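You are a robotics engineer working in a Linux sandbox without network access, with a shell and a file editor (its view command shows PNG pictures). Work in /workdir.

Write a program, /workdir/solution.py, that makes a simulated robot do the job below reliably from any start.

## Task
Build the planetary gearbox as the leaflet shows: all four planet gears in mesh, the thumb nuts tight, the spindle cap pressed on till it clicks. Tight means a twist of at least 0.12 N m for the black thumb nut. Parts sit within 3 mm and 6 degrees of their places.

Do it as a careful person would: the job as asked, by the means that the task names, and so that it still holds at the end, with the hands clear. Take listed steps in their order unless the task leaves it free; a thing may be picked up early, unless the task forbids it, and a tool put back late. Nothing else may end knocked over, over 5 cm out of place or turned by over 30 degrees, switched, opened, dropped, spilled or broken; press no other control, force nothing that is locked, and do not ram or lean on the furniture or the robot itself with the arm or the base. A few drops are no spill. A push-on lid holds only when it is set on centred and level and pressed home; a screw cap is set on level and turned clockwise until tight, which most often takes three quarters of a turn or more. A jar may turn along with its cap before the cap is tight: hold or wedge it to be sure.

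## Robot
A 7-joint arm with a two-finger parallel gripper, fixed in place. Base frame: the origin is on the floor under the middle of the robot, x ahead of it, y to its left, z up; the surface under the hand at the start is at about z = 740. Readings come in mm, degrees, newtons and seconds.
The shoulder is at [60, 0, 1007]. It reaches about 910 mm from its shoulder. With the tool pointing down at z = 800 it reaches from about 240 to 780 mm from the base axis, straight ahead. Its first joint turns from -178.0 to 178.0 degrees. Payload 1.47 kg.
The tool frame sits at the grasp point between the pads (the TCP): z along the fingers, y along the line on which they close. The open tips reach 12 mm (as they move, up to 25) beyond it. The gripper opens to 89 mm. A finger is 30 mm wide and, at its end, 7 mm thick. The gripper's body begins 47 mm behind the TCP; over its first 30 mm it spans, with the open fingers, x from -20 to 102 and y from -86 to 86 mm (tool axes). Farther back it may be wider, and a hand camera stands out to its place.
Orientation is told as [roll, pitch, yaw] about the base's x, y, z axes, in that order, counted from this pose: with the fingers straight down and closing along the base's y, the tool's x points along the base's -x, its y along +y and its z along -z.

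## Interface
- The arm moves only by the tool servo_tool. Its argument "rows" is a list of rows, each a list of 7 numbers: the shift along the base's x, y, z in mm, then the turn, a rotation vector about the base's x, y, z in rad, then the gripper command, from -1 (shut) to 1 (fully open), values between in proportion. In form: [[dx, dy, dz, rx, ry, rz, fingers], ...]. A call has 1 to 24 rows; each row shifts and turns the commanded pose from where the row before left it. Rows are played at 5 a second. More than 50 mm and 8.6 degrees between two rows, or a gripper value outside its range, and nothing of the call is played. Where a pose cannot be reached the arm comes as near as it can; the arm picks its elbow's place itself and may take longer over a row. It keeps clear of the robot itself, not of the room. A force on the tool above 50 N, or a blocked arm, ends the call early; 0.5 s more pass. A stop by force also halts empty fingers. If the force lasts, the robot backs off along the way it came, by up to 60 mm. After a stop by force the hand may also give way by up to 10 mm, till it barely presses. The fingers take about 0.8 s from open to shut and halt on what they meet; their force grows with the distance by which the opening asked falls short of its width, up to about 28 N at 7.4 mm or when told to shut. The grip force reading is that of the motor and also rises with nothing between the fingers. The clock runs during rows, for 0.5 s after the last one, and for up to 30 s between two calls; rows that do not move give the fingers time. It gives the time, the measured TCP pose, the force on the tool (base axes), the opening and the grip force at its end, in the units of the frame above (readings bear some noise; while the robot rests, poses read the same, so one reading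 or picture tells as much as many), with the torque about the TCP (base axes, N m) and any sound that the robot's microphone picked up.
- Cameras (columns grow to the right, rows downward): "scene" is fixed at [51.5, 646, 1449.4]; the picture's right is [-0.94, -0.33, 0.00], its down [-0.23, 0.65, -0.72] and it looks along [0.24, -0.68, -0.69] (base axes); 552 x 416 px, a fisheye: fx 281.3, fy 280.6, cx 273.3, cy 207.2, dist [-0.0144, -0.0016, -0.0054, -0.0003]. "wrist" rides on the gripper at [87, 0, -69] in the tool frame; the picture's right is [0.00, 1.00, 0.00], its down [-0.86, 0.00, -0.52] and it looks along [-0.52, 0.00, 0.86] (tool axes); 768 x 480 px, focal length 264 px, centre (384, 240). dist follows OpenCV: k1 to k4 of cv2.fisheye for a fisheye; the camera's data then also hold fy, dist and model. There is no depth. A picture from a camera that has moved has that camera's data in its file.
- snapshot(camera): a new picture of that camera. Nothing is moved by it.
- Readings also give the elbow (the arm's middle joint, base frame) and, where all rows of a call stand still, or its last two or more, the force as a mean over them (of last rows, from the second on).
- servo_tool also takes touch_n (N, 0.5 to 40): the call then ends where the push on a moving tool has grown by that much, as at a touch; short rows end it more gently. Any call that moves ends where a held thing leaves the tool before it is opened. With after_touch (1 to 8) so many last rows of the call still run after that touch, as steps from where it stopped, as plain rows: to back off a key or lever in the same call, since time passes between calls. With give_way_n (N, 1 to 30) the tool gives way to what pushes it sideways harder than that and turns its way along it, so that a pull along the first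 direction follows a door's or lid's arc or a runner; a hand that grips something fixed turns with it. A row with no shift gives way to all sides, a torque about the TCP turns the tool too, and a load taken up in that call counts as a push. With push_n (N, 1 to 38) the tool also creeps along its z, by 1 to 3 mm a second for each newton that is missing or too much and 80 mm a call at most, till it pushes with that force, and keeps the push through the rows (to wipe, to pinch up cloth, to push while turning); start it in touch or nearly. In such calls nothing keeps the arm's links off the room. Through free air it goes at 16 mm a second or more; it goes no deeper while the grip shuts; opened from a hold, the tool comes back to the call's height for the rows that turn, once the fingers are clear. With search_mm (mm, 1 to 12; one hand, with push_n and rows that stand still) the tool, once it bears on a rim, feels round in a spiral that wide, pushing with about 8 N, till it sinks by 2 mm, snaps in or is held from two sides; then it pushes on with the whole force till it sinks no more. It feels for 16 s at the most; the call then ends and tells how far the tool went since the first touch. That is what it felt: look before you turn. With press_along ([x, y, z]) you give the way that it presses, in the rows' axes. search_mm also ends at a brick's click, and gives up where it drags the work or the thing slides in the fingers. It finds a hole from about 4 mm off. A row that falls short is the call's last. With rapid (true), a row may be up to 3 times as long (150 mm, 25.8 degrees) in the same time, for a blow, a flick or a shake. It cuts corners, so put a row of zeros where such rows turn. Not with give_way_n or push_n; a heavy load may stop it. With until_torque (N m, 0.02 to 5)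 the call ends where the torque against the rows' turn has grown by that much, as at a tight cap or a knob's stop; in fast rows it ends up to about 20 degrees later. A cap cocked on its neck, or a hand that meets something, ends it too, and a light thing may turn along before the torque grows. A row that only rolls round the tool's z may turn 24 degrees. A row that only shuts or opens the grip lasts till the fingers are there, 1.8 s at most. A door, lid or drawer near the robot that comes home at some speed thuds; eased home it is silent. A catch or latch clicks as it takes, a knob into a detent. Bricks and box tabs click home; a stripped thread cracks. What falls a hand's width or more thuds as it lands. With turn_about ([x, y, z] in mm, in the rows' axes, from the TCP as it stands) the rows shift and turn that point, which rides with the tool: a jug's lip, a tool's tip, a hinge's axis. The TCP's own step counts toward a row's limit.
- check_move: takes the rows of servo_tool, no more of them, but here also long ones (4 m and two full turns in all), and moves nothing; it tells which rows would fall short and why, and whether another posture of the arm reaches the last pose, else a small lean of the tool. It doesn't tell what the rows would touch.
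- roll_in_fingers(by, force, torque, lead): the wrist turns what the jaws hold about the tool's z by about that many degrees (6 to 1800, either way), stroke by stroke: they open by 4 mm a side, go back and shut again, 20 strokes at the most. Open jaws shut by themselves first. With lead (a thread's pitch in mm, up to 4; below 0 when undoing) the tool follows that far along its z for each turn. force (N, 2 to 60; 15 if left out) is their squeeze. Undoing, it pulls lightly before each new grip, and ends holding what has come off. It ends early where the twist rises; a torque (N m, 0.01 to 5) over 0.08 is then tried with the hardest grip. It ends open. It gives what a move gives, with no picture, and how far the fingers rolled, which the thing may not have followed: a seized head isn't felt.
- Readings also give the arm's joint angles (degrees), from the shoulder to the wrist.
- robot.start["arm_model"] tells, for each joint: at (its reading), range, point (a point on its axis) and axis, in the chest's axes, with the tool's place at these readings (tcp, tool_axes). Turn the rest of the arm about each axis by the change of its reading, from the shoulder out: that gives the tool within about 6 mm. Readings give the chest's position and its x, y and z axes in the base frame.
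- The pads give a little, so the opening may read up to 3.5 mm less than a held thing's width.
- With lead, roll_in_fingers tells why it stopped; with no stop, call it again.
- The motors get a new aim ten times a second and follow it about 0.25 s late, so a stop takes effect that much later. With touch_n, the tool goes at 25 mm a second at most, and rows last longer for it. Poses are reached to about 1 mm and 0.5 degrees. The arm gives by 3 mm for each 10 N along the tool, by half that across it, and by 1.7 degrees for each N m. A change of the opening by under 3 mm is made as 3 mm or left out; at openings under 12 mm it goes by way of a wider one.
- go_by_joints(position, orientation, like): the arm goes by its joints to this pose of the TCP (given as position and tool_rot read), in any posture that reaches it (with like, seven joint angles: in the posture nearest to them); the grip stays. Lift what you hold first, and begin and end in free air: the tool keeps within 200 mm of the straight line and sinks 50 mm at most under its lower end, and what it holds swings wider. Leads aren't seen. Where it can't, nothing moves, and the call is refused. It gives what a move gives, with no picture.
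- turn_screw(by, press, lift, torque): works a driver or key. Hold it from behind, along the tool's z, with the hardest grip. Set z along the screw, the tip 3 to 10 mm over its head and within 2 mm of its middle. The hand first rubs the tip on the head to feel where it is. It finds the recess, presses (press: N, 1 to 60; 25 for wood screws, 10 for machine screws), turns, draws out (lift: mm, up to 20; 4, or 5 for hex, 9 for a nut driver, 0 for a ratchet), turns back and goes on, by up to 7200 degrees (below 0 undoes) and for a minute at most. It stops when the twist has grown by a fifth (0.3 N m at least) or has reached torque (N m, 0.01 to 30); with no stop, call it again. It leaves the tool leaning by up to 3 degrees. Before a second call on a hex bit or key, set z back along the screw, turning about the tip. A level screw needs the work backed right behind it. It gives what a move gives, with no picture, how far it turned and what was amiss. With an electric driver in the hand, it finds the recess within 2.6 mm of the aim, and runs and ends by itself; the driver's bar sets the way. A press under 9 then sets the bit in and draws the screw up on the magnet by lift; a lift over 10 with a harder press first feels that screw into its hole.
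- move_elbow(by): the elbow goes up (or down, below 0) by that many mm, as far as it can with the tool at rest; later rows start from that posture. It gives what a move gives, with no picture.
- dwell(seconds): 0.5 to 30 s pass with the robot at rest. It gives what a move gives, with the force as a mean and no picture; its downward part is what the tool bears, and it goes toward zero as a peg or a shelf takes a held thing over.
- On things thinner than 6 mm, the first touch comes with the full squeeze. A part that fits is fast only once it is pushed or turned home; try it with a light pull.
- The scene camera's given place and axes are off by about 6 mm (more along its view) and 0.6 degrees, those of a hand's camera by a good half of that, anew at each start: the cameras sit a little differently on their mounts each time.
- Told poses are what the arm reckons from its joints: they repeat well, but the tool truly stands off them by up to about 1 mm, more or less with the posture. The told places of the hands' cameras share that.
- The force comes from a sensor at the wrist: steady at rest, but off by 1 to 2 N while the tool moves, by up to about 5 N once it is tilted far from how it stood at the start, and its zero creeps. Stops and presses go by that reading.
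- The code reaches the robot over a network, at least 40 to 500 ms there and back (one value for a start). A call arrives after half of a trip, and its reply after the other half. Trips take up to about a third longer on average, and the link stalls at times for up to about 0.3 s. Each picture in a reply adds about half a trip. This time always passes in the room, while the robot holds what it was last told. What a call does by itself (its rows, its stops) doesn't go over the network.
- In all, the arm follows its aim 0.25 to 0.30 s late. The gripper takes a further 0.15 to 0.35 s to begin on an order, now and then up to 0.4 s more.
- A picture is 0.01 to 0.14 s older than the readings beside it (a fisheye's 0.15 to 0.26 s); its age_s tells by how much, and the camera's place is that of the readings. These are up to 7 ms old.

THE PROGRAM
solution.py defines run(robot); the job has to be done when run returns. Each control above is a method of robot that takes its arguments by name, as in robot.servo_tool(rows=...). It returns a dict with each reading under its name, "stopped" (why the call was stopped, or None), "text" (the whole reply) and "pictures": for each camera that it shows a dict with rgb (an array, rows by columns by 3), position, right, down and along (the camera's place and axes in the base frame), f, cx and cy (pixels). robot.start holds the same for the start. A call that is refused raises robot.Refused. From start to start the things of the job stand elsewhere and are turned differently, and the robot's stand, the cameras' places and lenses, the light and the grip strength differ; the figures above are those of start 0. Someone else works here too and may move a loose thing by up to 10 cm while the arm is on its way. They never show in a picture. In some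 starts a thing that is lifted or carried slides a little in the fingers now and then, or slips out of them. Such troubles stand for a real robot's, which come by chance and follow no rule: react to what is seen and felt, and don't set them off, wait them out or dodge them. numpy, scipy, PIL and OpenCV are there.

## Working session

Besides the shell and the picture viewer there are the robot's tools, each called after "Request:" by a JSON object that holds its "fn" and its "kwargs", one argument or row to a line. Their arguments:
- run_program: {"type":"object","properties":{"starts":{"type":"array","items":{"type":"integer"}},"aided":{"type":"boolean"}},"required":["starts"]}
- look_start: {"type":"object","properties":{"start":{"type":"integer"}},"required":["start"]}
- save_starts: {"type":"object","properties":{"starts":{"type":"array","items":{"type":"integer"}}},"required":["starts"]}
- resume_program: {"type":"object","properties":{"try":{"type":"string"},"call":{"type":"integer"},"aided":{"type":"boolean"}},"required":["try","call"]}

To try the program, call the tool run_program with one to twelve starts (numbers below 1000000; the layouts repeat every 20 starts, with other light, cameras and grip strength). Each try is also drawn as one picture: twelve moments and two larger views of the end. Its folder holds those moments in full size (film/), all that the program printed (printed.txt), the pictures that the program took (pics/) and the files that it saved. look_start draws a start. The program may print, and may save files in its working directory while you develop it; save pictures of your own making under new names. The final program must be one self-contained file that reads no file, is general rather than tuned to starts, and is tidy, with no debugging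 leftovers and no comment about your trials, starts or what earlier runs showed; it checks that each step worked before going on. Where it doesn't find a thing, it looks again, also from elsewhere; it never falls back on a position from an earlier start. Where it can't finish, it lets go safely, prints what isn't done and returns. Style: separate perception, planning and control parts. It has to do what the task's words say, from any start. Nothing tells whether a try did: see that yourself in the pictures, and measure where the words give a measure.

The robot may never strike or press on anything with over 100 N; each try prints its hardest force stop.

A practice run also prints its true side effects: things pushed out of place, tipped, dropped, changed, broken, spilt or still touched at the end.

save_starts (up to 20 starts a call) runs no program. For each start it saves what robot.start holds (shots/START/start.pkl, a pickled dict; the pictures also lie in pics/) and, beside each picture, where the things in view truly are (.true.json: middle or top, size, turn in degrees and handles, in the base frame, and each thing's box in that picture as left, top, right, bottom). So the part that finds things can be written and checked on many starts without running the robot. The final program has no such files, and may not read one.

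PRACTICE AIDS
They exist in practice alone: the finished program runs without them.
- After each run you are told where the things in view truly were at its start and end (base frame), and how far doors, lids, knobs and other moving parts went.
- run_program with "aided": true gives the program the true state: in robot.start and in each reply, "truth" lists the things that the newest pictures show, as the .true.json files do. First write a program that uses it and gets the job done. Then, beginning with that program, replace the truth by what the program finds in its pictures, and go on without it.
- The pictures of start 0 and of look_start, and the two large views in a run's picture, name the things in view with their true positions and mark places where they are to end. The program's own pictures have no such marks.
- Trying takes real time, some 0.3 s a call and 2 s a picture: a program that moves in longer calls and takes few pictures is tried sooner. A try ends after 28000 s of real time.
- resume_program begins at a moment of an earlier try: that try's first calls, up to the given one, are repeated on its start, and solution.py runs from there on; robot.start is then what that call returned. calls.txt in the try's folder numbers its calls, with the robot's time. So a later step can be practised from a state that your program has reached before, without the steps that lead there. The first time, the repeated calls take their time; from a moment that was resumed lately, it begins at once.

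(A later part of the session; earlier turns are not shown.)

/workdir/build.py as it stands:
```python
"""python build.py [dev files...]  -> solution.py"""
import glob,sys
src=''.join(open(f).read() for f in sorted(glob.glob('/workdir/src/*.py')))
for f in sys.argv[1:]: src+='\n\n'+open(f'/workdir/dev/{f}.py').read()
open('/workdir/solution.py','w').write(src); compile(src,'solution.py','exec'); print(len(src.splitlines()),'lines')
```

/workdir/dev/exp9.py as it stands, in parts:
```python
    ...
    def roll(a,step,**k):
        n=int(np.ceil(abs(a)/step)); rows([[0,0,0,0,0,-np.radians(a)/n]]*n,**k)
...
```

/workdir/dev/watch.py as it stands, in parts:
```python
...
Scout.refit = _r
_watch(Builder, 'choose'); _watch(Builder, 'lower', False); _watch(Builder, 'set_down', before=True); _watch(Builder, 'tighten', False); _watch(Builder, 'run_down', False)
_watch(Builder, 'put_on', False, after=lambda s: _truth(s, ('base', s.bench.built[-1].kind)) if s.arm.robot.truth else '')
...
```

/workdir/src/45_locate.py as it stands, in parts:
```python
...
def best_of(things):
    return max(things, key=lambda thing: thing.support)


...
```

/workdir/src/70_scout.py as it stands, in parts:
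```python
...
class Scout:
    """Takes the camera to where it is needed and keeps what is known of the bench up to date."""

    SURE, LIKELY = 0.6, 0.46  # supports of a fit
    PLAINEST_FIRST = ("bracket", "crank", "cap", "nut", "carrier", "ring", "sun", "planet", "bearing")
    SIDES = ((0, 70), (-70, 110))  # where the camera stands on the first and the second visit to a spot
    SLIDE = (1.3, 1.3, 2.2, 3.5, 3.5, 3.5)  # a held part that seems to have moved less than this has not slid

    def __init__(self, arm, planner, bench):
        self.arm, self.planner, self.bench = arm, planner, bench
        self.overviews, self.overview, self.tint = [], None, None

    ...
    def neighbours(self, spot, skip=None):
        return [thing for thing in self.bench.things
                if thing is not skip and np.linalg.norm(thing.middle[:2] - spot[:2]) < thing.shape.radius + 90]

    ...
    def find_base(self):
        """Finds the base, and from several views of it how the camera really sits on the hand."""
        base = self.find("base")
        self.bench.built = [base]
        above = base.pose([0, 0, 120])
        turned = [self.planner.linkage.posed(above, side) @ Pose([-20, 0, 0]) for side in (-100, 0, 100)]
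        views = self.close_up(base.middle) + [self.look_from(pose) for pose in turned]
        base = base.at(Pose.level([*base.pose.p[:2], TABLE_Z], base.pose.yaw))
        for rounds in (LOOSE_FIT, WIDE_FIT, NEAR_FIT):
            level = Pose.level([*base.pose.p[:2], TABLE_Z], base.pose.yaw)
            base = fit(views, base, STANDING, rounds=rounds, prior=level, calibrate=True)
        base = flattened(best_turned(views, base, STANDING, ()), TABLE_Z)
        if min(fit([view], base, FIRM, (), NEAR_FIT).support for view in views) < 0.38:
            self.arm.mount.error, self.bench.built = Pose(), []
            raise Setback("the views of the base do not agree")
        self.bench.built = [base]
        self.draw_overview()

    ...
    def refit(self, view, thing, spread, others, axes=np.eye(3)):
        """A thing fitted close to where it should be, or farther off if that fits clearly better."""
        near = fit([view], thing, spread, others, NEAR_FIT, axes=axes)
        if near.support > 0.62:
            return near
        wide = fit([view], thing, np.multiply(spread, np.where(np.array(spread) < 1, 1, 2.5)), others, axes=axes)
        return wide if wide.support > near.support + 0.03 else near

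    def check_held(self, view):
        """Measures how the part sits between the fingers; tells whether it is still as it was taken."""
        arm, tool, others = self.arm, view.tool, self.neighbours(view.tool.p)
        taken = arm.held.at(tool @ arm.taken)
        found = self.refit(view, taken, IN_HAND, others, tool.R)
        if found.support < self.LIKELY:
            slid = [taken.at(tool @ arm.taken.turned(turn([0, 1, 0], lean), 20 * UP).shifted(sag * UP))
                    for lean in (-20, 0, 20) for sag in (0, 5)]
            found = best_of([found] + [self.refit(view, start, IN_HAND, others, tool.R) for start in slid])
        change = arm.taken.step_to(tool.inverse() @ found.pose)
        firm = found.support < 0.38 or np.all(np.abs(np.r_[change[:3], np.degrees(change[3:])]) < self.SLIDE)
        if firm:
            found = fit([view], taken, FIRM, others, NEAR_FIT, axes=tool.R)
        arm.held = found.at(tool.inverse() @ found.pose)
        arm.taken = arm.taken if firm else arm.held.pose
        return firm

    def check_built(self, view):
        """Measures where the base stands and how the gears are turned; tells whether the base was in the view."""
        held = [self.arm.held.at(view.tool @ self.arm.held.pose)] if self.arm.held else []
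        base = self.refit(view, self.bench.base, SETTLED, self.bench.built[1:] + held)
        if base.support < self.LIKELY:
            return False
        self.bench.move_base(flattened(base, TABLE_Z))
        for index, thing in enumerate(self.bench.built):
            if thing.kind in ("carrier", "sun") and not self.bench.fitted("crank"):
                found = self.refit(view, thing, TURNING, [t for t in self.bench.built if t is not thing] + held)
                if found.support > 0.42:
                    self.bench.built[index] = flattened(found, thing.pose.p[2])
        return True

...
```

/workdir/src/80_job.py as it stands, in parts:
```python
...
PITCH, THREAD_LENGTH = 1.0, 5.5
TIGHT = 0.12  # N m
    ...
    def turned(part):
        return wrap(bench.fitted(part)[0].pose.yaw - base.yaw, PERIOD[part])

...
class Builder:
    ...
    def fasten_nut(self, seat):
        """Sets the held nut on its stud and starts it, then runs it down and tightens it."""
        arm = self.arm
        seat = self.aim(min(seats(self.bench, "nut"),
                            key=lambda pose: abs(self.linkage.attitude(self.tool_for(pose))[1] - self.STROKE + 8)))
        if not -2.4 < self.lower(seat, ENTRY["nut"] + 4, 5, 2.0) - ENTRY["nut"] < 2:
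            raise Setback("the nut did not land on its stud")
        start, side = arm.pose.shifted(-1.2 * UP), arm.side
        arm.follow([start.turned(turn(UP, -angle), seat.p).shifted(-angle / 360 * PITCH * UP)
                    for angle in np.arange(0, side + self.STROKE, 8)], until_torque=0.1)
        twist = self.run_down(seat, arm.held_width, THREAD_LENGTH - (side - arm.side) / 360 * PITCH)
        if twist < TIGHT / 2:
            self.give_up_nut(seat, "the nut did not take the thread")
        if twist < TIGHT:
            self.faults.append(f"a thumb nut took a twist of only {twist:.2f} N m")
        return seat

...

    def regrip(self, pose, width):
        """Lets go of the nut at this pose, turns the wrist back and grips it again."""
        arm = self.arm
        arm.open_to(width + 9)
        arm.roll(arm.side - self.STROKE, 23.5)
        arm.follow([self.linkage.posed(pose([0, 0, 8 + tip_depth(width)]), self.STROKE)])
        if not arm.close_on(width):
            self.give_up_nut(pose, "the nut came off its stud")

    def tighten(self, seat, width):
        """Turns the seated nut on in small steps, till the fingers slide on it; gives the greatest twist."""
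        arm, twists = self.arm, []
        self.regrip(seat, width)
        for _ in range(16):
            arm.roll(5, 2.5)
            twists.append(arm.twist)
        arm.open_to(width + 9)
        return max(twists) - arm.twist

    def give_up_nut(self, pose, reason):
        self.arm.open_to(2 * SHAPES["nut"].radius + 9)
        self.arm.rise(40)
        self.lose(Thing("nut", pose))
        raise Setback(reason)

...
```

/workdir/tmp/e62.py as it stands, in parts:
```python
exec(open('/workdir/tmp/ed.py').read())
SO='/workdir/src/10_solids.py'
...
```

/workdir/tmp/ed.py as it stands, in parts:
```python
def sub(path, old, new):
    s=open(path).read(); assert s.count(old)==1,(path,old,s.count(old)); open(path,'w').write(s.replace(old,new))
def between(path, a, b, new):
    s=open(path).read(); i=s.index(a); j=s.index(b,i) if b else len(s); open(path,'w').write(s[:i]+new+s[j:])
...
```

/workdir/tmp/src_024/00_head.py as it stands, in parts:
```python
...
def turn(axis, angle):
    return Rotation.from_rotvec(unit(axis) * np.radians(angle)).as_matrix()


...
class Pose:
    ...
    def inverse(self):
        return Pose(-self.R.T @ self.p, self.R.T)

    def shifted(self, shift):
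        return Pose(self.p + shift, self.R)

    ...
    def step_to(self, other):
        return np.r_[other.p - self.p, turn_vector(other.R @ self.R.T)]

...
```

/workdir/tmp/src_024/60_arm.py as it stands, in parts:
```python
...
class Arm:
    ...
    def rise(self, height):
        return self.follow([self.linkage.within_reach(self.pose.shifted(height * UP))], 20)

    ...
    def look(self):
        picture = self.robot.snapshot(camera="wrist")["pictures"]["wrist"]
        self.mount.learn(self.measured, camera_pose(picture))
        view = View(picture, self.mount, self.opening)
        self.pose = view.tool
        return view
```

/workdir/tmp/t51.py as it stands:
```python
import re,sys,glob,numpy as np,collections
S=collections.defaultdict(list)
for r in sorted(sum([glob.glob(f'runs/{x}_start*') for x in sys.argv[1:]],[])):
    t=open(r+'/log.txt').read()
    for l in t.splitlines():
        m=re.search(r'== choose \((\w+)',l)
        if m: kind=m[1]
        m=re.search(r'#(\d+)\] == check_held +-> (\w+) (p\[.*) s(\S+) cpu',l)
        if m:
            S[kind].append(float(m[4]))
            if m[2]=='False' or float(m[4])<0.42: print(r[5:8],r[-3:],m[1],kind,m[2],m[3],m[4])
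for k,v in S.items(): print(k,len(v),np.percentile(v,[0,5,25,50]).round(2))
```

```bash
cd /workdir && cat src/30_fit.py && cat tmp/ed.py && python tmp/t51.py 024 025 028
```

```text
# =============================================================================
# Perception: fitting the models to the edges in pictures
# =============================================================================

def camera_pose(picture):
    axes = np.c_[picture["right"], picture["down"], picture["along"]]
    return Pose(picture["position"], Rotation.from_matrix(axes).as_matrix())


class Mount:
    """Where the camera sits on the tool: as the robot tells it, and as the pictures show it."""

    def __init__(self):
        self.pairs = []
        self.told, self.bias, self.error = Pose(), np.zeros(3), Pose()

    def learn(self, tool, camera):
        """Splits the told places of the camera into a part that rides with the tool and a fixed one."""
        self.pairs.append((tool, camera))
        matrix = np.vstack([np.c_[t.R, np.eye(3)] for t, _ in self.pairs] + [np.c_[np.zeros((3, 3)), 0.3 * np.eye(3)]])
        shifts = np.concatenate([c.p - t.p for t, c in self.pairs] + [np.zeros(3)])
        place, self.bias = np.split(np.linalg.lstsq(matrix, shifts, rcond=None)[0], 2)
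        self.told = Pose(place, Rotation.from_matrix([t.R.T @ c.R for t, c in self.pairs]).mean().as_matrix())


class View:
    """A picture of the wrist camera."""

    def __init__(self, picture, mount, opening):
        self.rgb = np.asarray(picture["rgb"])
        self.focal, self.centre = picture["f"], np.array([picture["cx"], picture["cy"]]) - 0.5
        self.size = np.array(self.rgb.shape[1::-1])
        self.told, self.mount, self.opening = camera_pose(picture), mount, opening

    @property
    def camera(self):
        return self.told.shifted(-self.mount.bias) @ self.mount.error

    @property
    def tool(self):
        return self.told.shifted(-self.mount.bias) @ self.mount.told.inverse()

    @cached_property
    def smooth(self):
        return cv2.GaussianBlur(self.rgb.astype(np.float32), (0, 0), 0.5)

    @cached_property
    def unmasked(self):
        """1 where the hand does not cover the picture."""
        mask = np.ones(self.rgb.shape[:2], np.float32)
        boxes = np.vstack([finger_boxes(self.opening), PALM[:1]]) + [[-1], [1]]
        for corners in self.pixels(self.tool(box_corners(boxes))):
            cv2.fillConvexPoly(mask, hull(np.clip(corners, -5000, 5000)).astype(np.int32), 0)
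        return mask

    def pixels(self, points):
        local = self.camera.inverse()(points)
        return local[..., :2] / np.maximum(local[..., 2:], 1.0) * self.focal + self.centre

    def shows(self, points, margin=0.7):
        """Whether each point lies in the picture and clear of the hand."""
        pixels = self.pixels(points)
        inside = np.all((pixels > 4) & (pixels < self.size - 5), axis=1)
        local = self.tool.inverse()
        eye, boxes = local(self.camera.p), np.vstack([finger_boxes(self.opening), PALM[:1]])
        with np.errstate(divide="ignore", invalid="ignore"):
            bounds = (boxes + [[-margin], [margin]] - eye) / (local(points) - eye)[:, None, None]
        enter, leave = bounds.min(2).max(2), bounds.max(2).min(2)
        return inside & ~np.any((enter < leave) & (enter < 1) & (leave > 0), axis=1)

    def edge_peaks(self, pixels, normals, reach):
        """Places and strengths of the colour steps along a short line through each pixel."""
        steps = np.arange(-reach - 1, reach + 1.01, 0.5)
        line = pixels[:, None] + steps[:, None] * normals[:, None]
        sideways = normals[:, None, ::-1] * [-0.7, 0.7]
        profile = sum(cv2.remap(self.smooth, (line + k * sideways).astype(np.float32), None, cv2.INTER_CUBIC,
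                                borderMode=cv2.BORDER_REPLICATE) for k in (-1, 0, 1)) / 3
        slope = np.linalg.norm(profile[:, 2:] - profile[:, :-2], axis=2)
        before, here, after = slope[:, :-2], slope[:, 1:-1], slope[:, 2:]
        peak = (here > before) & (here >= after)
        offsets = steps[2:-2] + 0.25 * (before - after) / np.minimum(before - 2 * here + after, -1e-6)
        return np.where(peak, offsets, 0), np.where(peak, here ** 2 / (here ** 2 + 8.0 ** 2), 0)


# The rounds of a fit: how far to seek edges and the narrowing tolerances, in pixels.
LOOSE_FIT = ((20, (12, 10, 8)), (14, (8, 6, 5)))
WIDE_FIT = ((10, (6, 5, 4, 3)), (8, (4, 3, 2)), (5, (3, 2, 1.5)), (4, (2, 1.5, 1)), (3, (1, 0.7, 0.6)))
NEAR_FIT = WIDE_FIT[2:]

# Spreads of what is known beforehand: three shifts and three turns.
ROUGH = (10, 10, 1.5, 0.4, 0.4, 15)
STANDING = (4, 4, 0.3, 0.2, 0.2, 15)
LYING = (2, 2, 0.7, 0.9, 0.9, 0.9)
ANYHOW = (4, 4, 4, 15, 15, 15)
SETTLED = (2, 2, 0.3, 0.2, 0.2, 3)
TURNING = (0.5, 0.5, 0.7, 0.2, 0.2, 6)
SEATED = (0.7, 0.7, 2, 1.5, 1.5, 6)
IN_HAND = (1, 0.3, 1.5, 0.7, 4, 3)  # along the tool's axes
FIRM = (0.3, 0.3, 0.3, 0.3, 0.5, 1)
MOUNT_SPREAD = (3, 3, 3, 0.4, 0.4, 0.4)


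def information(spread, axes=np.eye(3)):
    weights = 1 / np.r_[spread[:3], np.radians(spread[3:])] ** 2
    frame = np.kron(np.eye(2), axes)
    return frame @ np.diag(weights) @ frame.T


def edge_evidence(view, thing, others, reach):
    """For each visible edge point: the steps nearby, and how it moves with the thing, its size and the mount."""
    camera = view.camera
    points, tangents = thing.shape.edges(thing.pose.inverse()(camera.p))
    points, tangents = thing.pose(points), tangents @ thing.pose.R.T
    keep = view.shows(points)
    for blocker in [thing, *others]:
        if keep.any():
            keep[keep] = ~blocker.hides(points[keep], camera.p)
    pixels = view.pixels(points)
    course = view.pixels(points + 0.1 * tangents) - pixels
    local = camera.inverse()(points)
    keep &= np.linalg.norm(course, axis=1) * local[:, 2] > 0.025 * view.focal
    if not keep.any():
        return None
    points, local, normals = points[keep], local[keep], unit(course[keep])[:, ::-1] * [-1, 1]
    gain = view.focal / local[:, 2:] * np.c_[normals, -np.sum(normals * local[:, :2], 1) / local[:, 2]]
    pull = gain @ camera.R.T
    swell = np.sum(pull * (points - thing.middle), 1) / thing.shape.radius
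    jacobian = np.c_[pull, np.cross(points - thing.pose.p, pull), swell, -gain, -np.cross(local, gain)]
    density = np.minimum(1, thing.shape.spacing * view.focal / local[:, 2] / 1.5)
    return (*view.edge_peaks(pixels[keep], normals, reach), jacobian, density)


def fit(views, thing, spread, others=(), rounds=WIDE_FIT, prior=None, axes=np.eye(3), calibrate=False):
    """The thing, moved so that its edges meet those in the views; others may hide some of them.

    `spread` tells how far it may stray from `prior` along `axes`.  With `calibrate` the mount is fitted too.
    """
    prior, mount = prior or thing.pose, views[0].mount
    known = np.zeros((13, 13))
    known[:6, :6], known[6, 6] = information(spread, axes), 1 / 0.12 ** 2
    known[7:, 7:] = information(MOUNT_SPREAD) * (1 if calibrate else 1e9)
    for reach, tolerances in rounds:
        found = [e for e in (edge_evidence(view, thing, others, reach) for view in views) if e is not None]
        if not found:
            return Thing(thing.kind, thing.pose)
        offsets, strengths, jacobian, density = (np.concatenate(column) for column in zip(*found))
        wanted = np.r_[thing.pose.step_to(prior), 0, mount.error.step_to(Pose()) * calibrate]
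        step = np.zeros(13)
        for tolerance in tolerances:
            likely = strengths * np.exp(-0.5 * ((offsets - (jacobian @ step)[:, None]) / tolerance) ** 2)
            total = np.maximum(likely.sum(1), 1e-9)
            trust = (likely * strengths).sum(1) / (total + 0.15)
            weighted = jacobian.T * (trust * density / (2 * tolerance ** 2))
            step = np.linalg.solve(known + weighted @ jacobian,
                                   known @ wanted + weighted @ ((likely * offsets).sum(1) / total))
        thing = Thing(thing.kind, thing.pose.nudged(step[:6]), trust @ density / (density.sum() + 5))
        if calibrate:
            mount.error = mount.error @ Pose().nudged(step[7:])
    return thing
def sub(path, old, new):
    s=open(path).read(); assert s.count(old)==1,(path,old,s.count(old)); open(path,'w').write(s.replace(old,new))
def between(path, a, b, new):
    s=open(path).read(); i=s.index(a); j=s.index(b,i) if b else len(s); open(path,'w').write(s[:i]+new+s[j:])
D,P,A,S,J=['/workdir/src/'+n+'.py' for n in ('40_detect','50_plan','60_arm','70_scout','80_job')]
024 121 463 crank False p[-1.4  0.3 27.2] axis[ 0.8 -0.4] yaw-179.7 0.66
024 127 133 sun False p[-0.1  0.1 45.5] axis[-1.1 -0.2] yaw38.5 0.54
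024 127 190 planet False p[ 0.3  0.1 40.7] axis[6.3 0. ] yaw33.6 0.56
024 127 579 crank False p[-1.   0.2 25. ] axis[3.5 0.1] yaw-173.4 0.64
024 127 671 crank False p[-1.1  0.2 25.4] axis[ 4.8 -0.4] yaw-173.9 0.62
024 127 763 crank False p[-1.7  0.2 25.6] axis[ 3.2 -0.6] yaw-174.3 0.62
024 127 855 crank False p[-1.2  0.1 25.9] axis[ 2.1 -0.2] yaw-175.8 0.61
024 127 894 crank False p[-1.3  0.2 25. ] axis[ 7.1 -0. ] yaw-174.3 0.62
024 127 986 crank False p[-0.9  0.2 24.5] axis[ 5.8 -0.1] yaw-174.5 0.61
024 128 160 planet False p[-6.4 -0.1 40.9] axis[-1.8  0.1] yaw49.4 0.58
025 134 144 bearing False p[-0.6  0.1 26.8] axis[ 3.6 -0.3] yaw59.4 0.57
025 134 203 planet False p[-0.2  0.  41.7] axis[-3.5  0.3] yaw15.0 0.56
025 135 517 crank False p[ 0.9 -0.2 24.2] axis[-0.3  0.8] yaw3.6 0.59
025 140 228 bracket False p[37.  -0.2 28.5] axis[ 2.6 -0. ] yaw-89.9 0.78
025 143 241 planet True p[-0.1 -0.2 40.1] axis[-0.4  0.1] yaw14.2 0.39
025 143 405 nut False p[17.7 -0.  26.1] axis[-46.9   0.1] yaw-50.0 0.45
028 149 180 planet False p[-5.9  0.1 40.8] axis[-1.9 -0. ] yaw-114.2 0.61
028 149 233 bracket False p[29.9  0.  43.3] axis[26.7  2.7] yaw147.8 0.79
028 152 497 crank False p[-1.1  0.3 24.4] axis[ 0.1 -0. ] yaw-174.6 0.68
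028 153 470 cap False p[ 0.5 -0.2 31.6] axis[-0.2 -0.2] yaw-15.0 0.57
028 154 261 planet False p[-0.4 -0.  41.5] axis[-4.7  0.6] yaw14.2 0.54
028 154 279 planet False p[-1.8  0.  43. ] axis[-3.6  0.6] yaw74.6 0.45
028 154 296 planet False p[-2.   0.1 43.6] axis[-3.4  0.1] yaw75.9 0.46
028 155 202 planet False p[-0.6 -0.  41.5] axis[-2.   0.5] yaw3.9 0.61
028 155 353 nut False p[-6.5  0.1 27.8] axis[35.3  0.2] yaw0.6 0.46
028 155 386 nut False p[-3.7  0.2 27.5] axis[27.9 -0.2] yaw76.4 0.42
028 155 408 nut False p[-5.8  0.  30.8] axis[34.7  0.4] yaw66.1 0.47
028 155 430 nut False p[-2.6 -0.1 27.9] axis[25.1  0.1] yaw63.1 0.44
028 155 503 nut False p[-0.4  0.1 33. ] axis[ 0.1 -0. ] yaw76.0 0.48
028 155 505 nut False p[-5.6  0.1 31.2] axis[34.1  0. ] yaw78.7 0.46
bearing 72 [0.49 0.58 0.7  0.74]
carrier 70 [0.55 0.57 0.65 0.67]
ring 72 [0.68 0.72 0.74 0.76]
sun 75 [0.53 0.56 0.61 0.65]
planet 305 [0.39 0.48 0.55 0.58]
bracket 75 [0.61 0.62 0.68 0.71]
nut 227 [0.42 0.49 0.57 0.62]
crank 99 [0.5  0.54 0.6  0.63]
cap 68 [0.42 0.49 0.55 0.6 ]
```

```bash
cd /workdir && grep -v -E "^\[[0-9]+s #[0-9]+\]    (servo_tool|snap)" runs/028_start155/log.txt | grep -v "   snap" | sed -n '/== run_down/,$p' | cut -c1-200 | head -60; cat src/20_things.py
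```

```text
[598s #341] == run_down  -> 0.22  cpu0.1
[601s #343] == put_on    cpu0.5
[601s #343] == choose (nut) -> (<nut p[541.29  42.45 748.92] yaw1.5 tilt0.1 s0.72>, <grip w24 c0.0 lean0 p[ 0.   0.  29.1]>, True)  cpu0.9
[607s #345] == seen nut [-0.1 -0.  -0. ] [-0.  -0.   0.9] s0.63
[613s #350] == check_held  -> True p[-0.2  0.2 28.9] axis[-0.2  0.2] yaw0.0 s0.73 cpu0.0
[621s #353] == check_held  -> False p[-6.5  0.1 27.8] axis[35.3  0.2] yaw0.6 s0.46 cpu0.2
[621s #353] == check_built  -> True [('base', [370.2, 256.7], -1.5, 0.72), ('carrier', [369.6, 257.0], -5.5, 0.62), ('sun', [369.6, 256.7], 4.8, 0.6)] cpu0.2
[621s #353] !! SETBACK the nut could not be lined up with its place
[621s #353] PRINT Trying again: the nut could not be lined up with its place.
[623s #354] >> set_down ()
[628s #355] !! SETBACK the nut slipped out of the fingers
[628s #355] PRINT Trying again: the nut slipped out of the fingers.
[630s #356] >> find (nut, [319.31 446.04 776.73])
[635s #362] == inspect (nut, [317.31 444.04], (0, 70)) -> <nut p[319.04 445.36 749.31] yaw-5.5 tilt0.0 s0.74>  cpu0.8
[635s #362] == find  -> <nut p[319.04 445.36 749.31] yaw-5.5 tilt0.0 s0.74>  cpu0.9
[635s #362] == choose (nut) -> (<nut p[319.04 445.36 749.31] yaw-5.5 tilt0.0 s0.74>, <grip w24 c0.0 lean0 p[ 0.   0.  29.1]>, True)  cpu0.9
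[638s #364] == seen nut [-0.   0.1 -0.1] [-0.  -0.  -3.5] s0.68
[644s #369] == check_held  -> True p[ 0.   0.1 29.2] axis[-0.1  0. ] yaw60.0 s0.72 cpu0.0
[647s #370] !! SETBACK the nut slipped out of the fingers
[647s #370] PRINT Trying again: the nut slipped out of the fingers.
[648s #371] >> find (nut, [290.31 322.9  770.9 ])
[654s #377] == inspect (nut, [300.31 370.4 ], (0, 70)) -> <nut p[301.42 371.09 749.17] yaw-14.4 tilt0.0 s0.72>  cpu0.8
[654s #377] == find  -> <nut p[301.42 371.09 749.17] yaw-14.4 tilt0.0 s0.72>  cpu0.9
[654s #377] == choose (nut) -> (<nut p[301.42 371.09 749.17] yaw-14.4 tilt0.0 s0.72>, <grip w24 c0.0 lean0 p[ 0.   0.  29.1]>, True)  cpu0.9
[658s #379] == seen nut [-0.2  0.1 -0. ] [ 0.  -0.  -3.1] s0.66
[664s #384] == check_held  -> True p[-0.2  0.2 28.9] axis[-0.2  0.1] yaw75.0 s0.60 cpu0.0
[669s #386] == check_held  -> False p[-3.7  0.2 27.5] axis[27.9 -0.2] yaw76.4 s0.42 cpu0.2
[669s #386] == check_built  -> True [('base', [370.2, 256.5], -1.6, 0.72), ('carrier', [369.5, 257.0], -5.7, 0.64), ('sun', [369.6, 256.5], 4.8, 0.6)] cpu0.1
[669s #386] !! SETBACK the nut could not be lined up with its place
[669s #386] PRINT Trying again: the nut could not be lined up with its place.
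[671s #387] >> set_down ()
[682s #392] >> find (nut, [322.6  452.89 758.83])
[688s #398] == inspect (nut, [322.1  455.39], (0, 70)) -> <nut p[323.6  455.84 749.19] yaw-5.5 tilt0.0 s0.74>  cpu0.9
[688s #398] == find  -> <nut p[323.6  455.84 749.19] yaw-5.5 tilt0.0 s0.74>  cpu0.9
[688s #398] == choose (nut) -> (<nut p[323.6  455.84 749.19] yaw-5.5 tilt0.0 s0.74>, <grip w24 c0.0 lean0 p[ 0.   0.  29.1]>, True)  cpu0.9
[692s #400] == seen nut [-0.  0. -0.] [ 0.  -0.  -3.8] s0.69
[698s #405] == check_held  -> True p[ 0.1  0.1 29.2] axis[0. 0.] yaw60.0 s0.73 cpu0.0
[705s #408] == check_held  -> False p[-5.8  0.  30.8] axis[34.7  0.4] yaw66.1 s0.47 cpu0.2
[705s #408] == check_built  -> True [('base', [370.3, 256.7], -1.6, 0.72), ('carrier', [369.5, 257.2], -6.2, 0.65), ('sun', [369.5, 256.8], 6.3, 0.44)] cpu0.1
[705s #408] !! SETBACK the nut could not be lined up with its place
[705s #408] PRINT Trying again: the nut could not be lined up with its place.
[706s #409] >> set_down ()
[719s #414] >> find (nut, [322.6  452.89 757.65])
[726s #420] == inspect (nut, [326.6  458.39], (0, 70)) -> <nut p[326.99 460.09 749.14] yaw-4.9 tilt0.0 s0.74>  cpu0.7
[726s #420] == find  -> <nut p[326.99 460.09 749.14] yaw-4.9 tilt0.0 s0.74>  cpu0.8
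[726s #420] == choose (nut) -> (<nut p[326.99 460.09 749.14] yaw-4.9 tilt0.0 s0.74>, <grip w24 c0.0 lean0 p[ 0.   0.  29.1]>, True)  cpu0.8
[729s #422] == seen nut [-0.1 -0.1 -0. ] [ 0.  -0.  -3.8] s0.67
[735s #427] == check_held  -> True p[-0.1  0.2 29. ] axis[-0.1  0.1] yaw60.0 s0.72 cpu0.0
[743s #430] == check_held  -> False p[-2.6 -0.1 27.9] axis[25.1  0.1] yaw63.1 s0.44 cpu0.2
[743s #430] == check_built  -> True [('base', [370.2, 256.7], -1.6, 0.72), ('carrier', [369.4, 257.2], -6.6, 0.65), ('sun', [369.2, 257.2], 6.3, 0.45)] cpu0.1
[743s #430] !! SETBACK the nut could not be lined up with its place
[743s #430] PRINT Trying again: the nut could not be lined up with its place.
[744s #431] >> set_down ()
[756s #436] >> find (nut, [322.6  452.89 758.13])
[762s #442] == inspect (nut, [322.1  453.89], (0, 70)) -> <nut p[323.84 454.74 749.  ] yaw-3.2 tilt0.0 s0.74>  cpu0.8
[762s #442] == find  -> <nut p[323.84 454.74 749.  ] yaw-3.2 tilt0.0 s0.74>  cpu0.9
[762s #442] == choose (nut) -> (<nut p[323.84 454.74 749.  ] yaw-3.2 tilt0.0 s0.74>, <grip w24 c0.0 lean0 p[ 0.   0.  29.1]>, True)  cpu0.8
[766s #444] == seen nut [-0.1 -0.1 -0. ] [ 0.   0.  -2.5] s0.66
[772s #449] == check_held  -> True p[-0.3  0.1 28.8] axis[-0.2 -0.1] yaw60.0 s0.69 cpu0.0
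[775s #450] !! SETBACK the nut slipped out of the fingers


PERIOD = {"base": 360, "carrier": 90, "ring": 120, "sun": 60, "planet": 30, "bracket": 120, "crank": 360,
          "bearing": 0, "nut": 0, "cap": 0}  # the turn after which a part looks the same; 0 if it is round


class Thing:
    """A part at a pose, with how well the pictures bore that pose out (0 to 1)."""

    def __init__(self, kind, pose, support=0.0):
        self.kind, self.shape, self.pose, self.support = kind, SHAPES[kind], pose, support

    def at(self, pose):
        return Thing(self.kind, pose, self.support)

    @property
    def middle(self):
        return self.pose([0, 0, self.shape.height / 2])

    @property
    def foot(self):
        return self.pose(self.shape.corners)[:, 2].min()

    @cached_property
    def skin(self):
        return self.pose(self.shape.skin)

    def hides(self, points, eye):
        local = self.pose.inverse()
        return self.shape.hides(local(points), local(eye))


# =============================================================================
# The hand, as boxes (low corner, high corner) in the tool's frame
# =============================================================================

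FULL_OPENING = 89.0
PALM = np.array([[(-20, -56, -80), (20, 56, -47)], [(-38, -55, -150), (38, 55, -77)],
                 [(-62, -25, -130), (0, 25, -85)], [(-48, -48, -270), (48, 48, -150)]], float)
CAMERA_HOUSING = np.array([[(62, -35, -100), (105, 35, -56)], [(0, -25, -150), (80, 25, -82)]], float)
FINGER = np.array([[(-15, 0, -40), (15, 7, 0)], [(-10, 0, -40), (10, 15, -17)],
                   [(-15, 2, -50), (15, 29, -40)], [(-18, 2, -95), (18, 42, -50)]], float)
BOX_CORNERS = np.array([[x, y, z] for x in (0, 1) for y in (0, 1) for z in (0, 1)])


def tip_depth(opening):
    """How far the fingertips reach beyond the TCP; they swing on links of 55 mm."""
    return np.sqrt(55.0 ** 2 - (opening / 2 - 8.94) ** 2) - 29.84


def finger_boxes(opening):
    left = FINGER + [0, opening / 2, tip_depth(opening)]
    return np.vstack([left, np.sort(left * [1, -1, 1], axis=1)])


def hand_boxes(opening):
    return np.vstack([finger_boxes(opening), PALM, CAMERA_HOUSING])


def box_corners(boxes):
    return boxes[:, :1] + BOX_CORNERS * (boxes[:, 1:] - boxes[:, :1])


def box_points(boxes):
    """Points that fill the boxes, at most 12 mm apart."""
    grids = (np.meshgrid(*(np.linspace(low, high, int((high - low) / 12) + 2) for low, high in box.T)) for box in boxes)
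    return np.vstack([np.stack(grid, -1).reshape(-1, 3) for grid in grids])


def box_distance(boxes, points):
    """The distance from each point to the nearest box (negative inside)."""
    beyond = np.abs(points[:, None] - boxes.mean(1)) - (boxes[:, 1] - boxes[:, 0]) / 2
    return (np.linalg.norm(np.maximum(beyond, 0), axis=2) + np.minimum(beyond.max(2), 0)).min(1)


def tool_down(camera_heading):
    """The tool's axes when it points straight down with its camera on that side."""
    return np.c_[towards(camera_heading), towards(camera_heading - 90), -UP]
```

```bash
cd /workdir && cp -r src tmp/src_028 && cat > tmp/e60.py <<'E'
exec(open('/workdir/tmp/ed.py').read())
between(S,'    def check_held(self, view):','    def check_built(self, view):','''    def fit_held(self, view, lead=-1.0):
        """(the held part in the tool's frame, whether it is as taken); a faint slide must fit better by `lead`."""
        arm, tool, others = self.arm, view.tool, self.neighbours(view.tool.p)
        taken = arm.held.at(tool @ arm.taken)
        kept = fit([view], taken, FIRM, others, NEAR_FIT, axes=tool.R)
        found = self.refit(view, taken, IN_HAND, others, tool.R)
        if found.support < self.LIKELY:
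            slid = [taken.at(tool @ arm.taken.turned(turn([0, 1, 0], lean), 20 * UP).shifted(sag * UP))
                    for lean in (-20, 0, 20) for sag in (0, 5)]
            found = best_of([found] + [self.refit(view, start, IN_HAND, others, tool.R) for start in slid])
        change = arm.taken.step_to(tool.inverse() @ found.pose)
        firm = (found.support < np.clip(kept.support + lead, self.FAINT, self.CLEAR)
                or np.all(np.abs(np.r_[change[:3], np.degrees(change[3:])]) < self.SLIDE))
        found = kept if firm else found
        return found.at(tool.inverse() @ found.pose), firm

    def check_held(self, view):
        """Measures how the part sits between the fingers; tells whether it is still as it was taken."""
        arm = self.arm
        held, firm = self.fit_held(view)
        if held.support < (self.FAINT if firm else self.CLEAR):
            arm.rise(140)  # up here the part stands out from a plain background
            held, firm = self.fit_held(arm.look(), 0.05)
        arm.held, arm.taken = held, arm.taken if firm else held.pose
        return firm

''')
sub(S,'    SURE, LIKELY = 0.6, 0.46  # supports of a fit','    SURE, CLEAR, LIKELY, FAINT = 0.6, 0.55, 0.46, 0.38  # supports of a fit')
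sub(S,'for view in views) < 0.38:','for view in views) < self.FAINT:')
between(J,'''        twist = self.run_down(seat, arm.held_width''','    def regrip(','''        width = arm.held_width
        if not self.run_down(seat, width, THREAD_LENGTH - (side - arm.side) / 360 * PITCH):
            self.give_up_nut(seat, "the nut did not take the thread")
        if not self.tighten(seat, width):
            self.faults.append("a thumb nut is not tight")
        return seat

    def run_down(self, seat, width, left):
        """Turns a nut that stands `left` over its seat, stroke by stroke; tells whether it came to bear on it."""
        arm, sweep = self.arm, 2 * self.STROKE
        for _ in range(12):
            self.regrip(seat.shifted(max(left, 0) * UP), width)
            free = arm.roll(sweep, 23.5 if left > 1.3 else 12.1, sweep / 360 * PITCH, until_torque=TIGHT / 2)
            left -= (self.STROKE - arm.side) / 360 * PITCH
            if not free and left < 2 and self.twist_borne(seat, width) > 0.75 * TIGHT:
                return True
        return False

    def tighten(self, seat, width):
        """Tightens a seated nut by quick strokes, in which sliding pads pass on most; tells whether it is tight."""
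        for _ in range(3):
            self.regrip(seat, width)
            self.arm.roll(2 * self.STROKE, 23.5, until_torque=1.5 * TIGHT)
            if "torque grew" in self.arm.stop:
                return True
        return self.twist_borne(seat, width) >= TIGHT

''')
sub(J,'''    def tighten(self, seat, width):
        """Turns the seated nut on in small steps''','''    def twist_borne(self, seat, width):
        """Turns the seated nut on in small steps''')
E
python tmp/e60.py && sed -i "s/_watch(Builder, 'tighten', False);/_watch(Builder, 'tighten', False); _watch(Builder, 'twist_borne', False); _watch(Scout, 'fit_held', False);/" dev/watch.py && grep -m3 -h -o "stopped in row [0-9]*[^}]\{0,200\}" runs/028_start147/log.txt; grep -n "until_torque.: 0.06" runs/028_start147/log.txt | sed -n 6p | cut -c200-700; sed -n '/def let_go/,/def confirm/p' src/80_job.py
```

```text
stopped in row 24': "the force on the tool changed by as much as was asked; the commanded pose now lies on the row's line, as far along as the tool got"
stopped in row 24: the force on the tool changed by as much as was asked; the commanded pose now lies on the r 
stopped in row 24': "the force on the tool changed by as much as was asked; the commanded pose now lies on the row's line, as far along as the tool got"
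stopped in row 24: the force on the tool changed by as much as was asked; the commanded pose now lies on the r 
stopped in row 22': "the force on the tool changed by as much as was asked; the commanded pose now lies on the row's line, as far along as the tool got"
stopped in row 22: the force on the tool changed by as much as was asked; the commanded pose now lies on the r 
59, 30, 42, 123]   
    def let_go(self, part):
        arm = self.arm
        arm.open_to(arm.held_width + 7)
        self.bench.built.append(part)
        arm.rise(max(self.bench.headroom(arm.pose, arm.opening), TABLE_Z + 125 - arm.pose.p[2]))

    def confirm(self):
```

```bash
cd /workdir && python build.py watch trace && python -c "import ast;ast.parse(open('solution.py').read())" && awk 'length>120' src/*.py | head
```

```text
2278 lines
```

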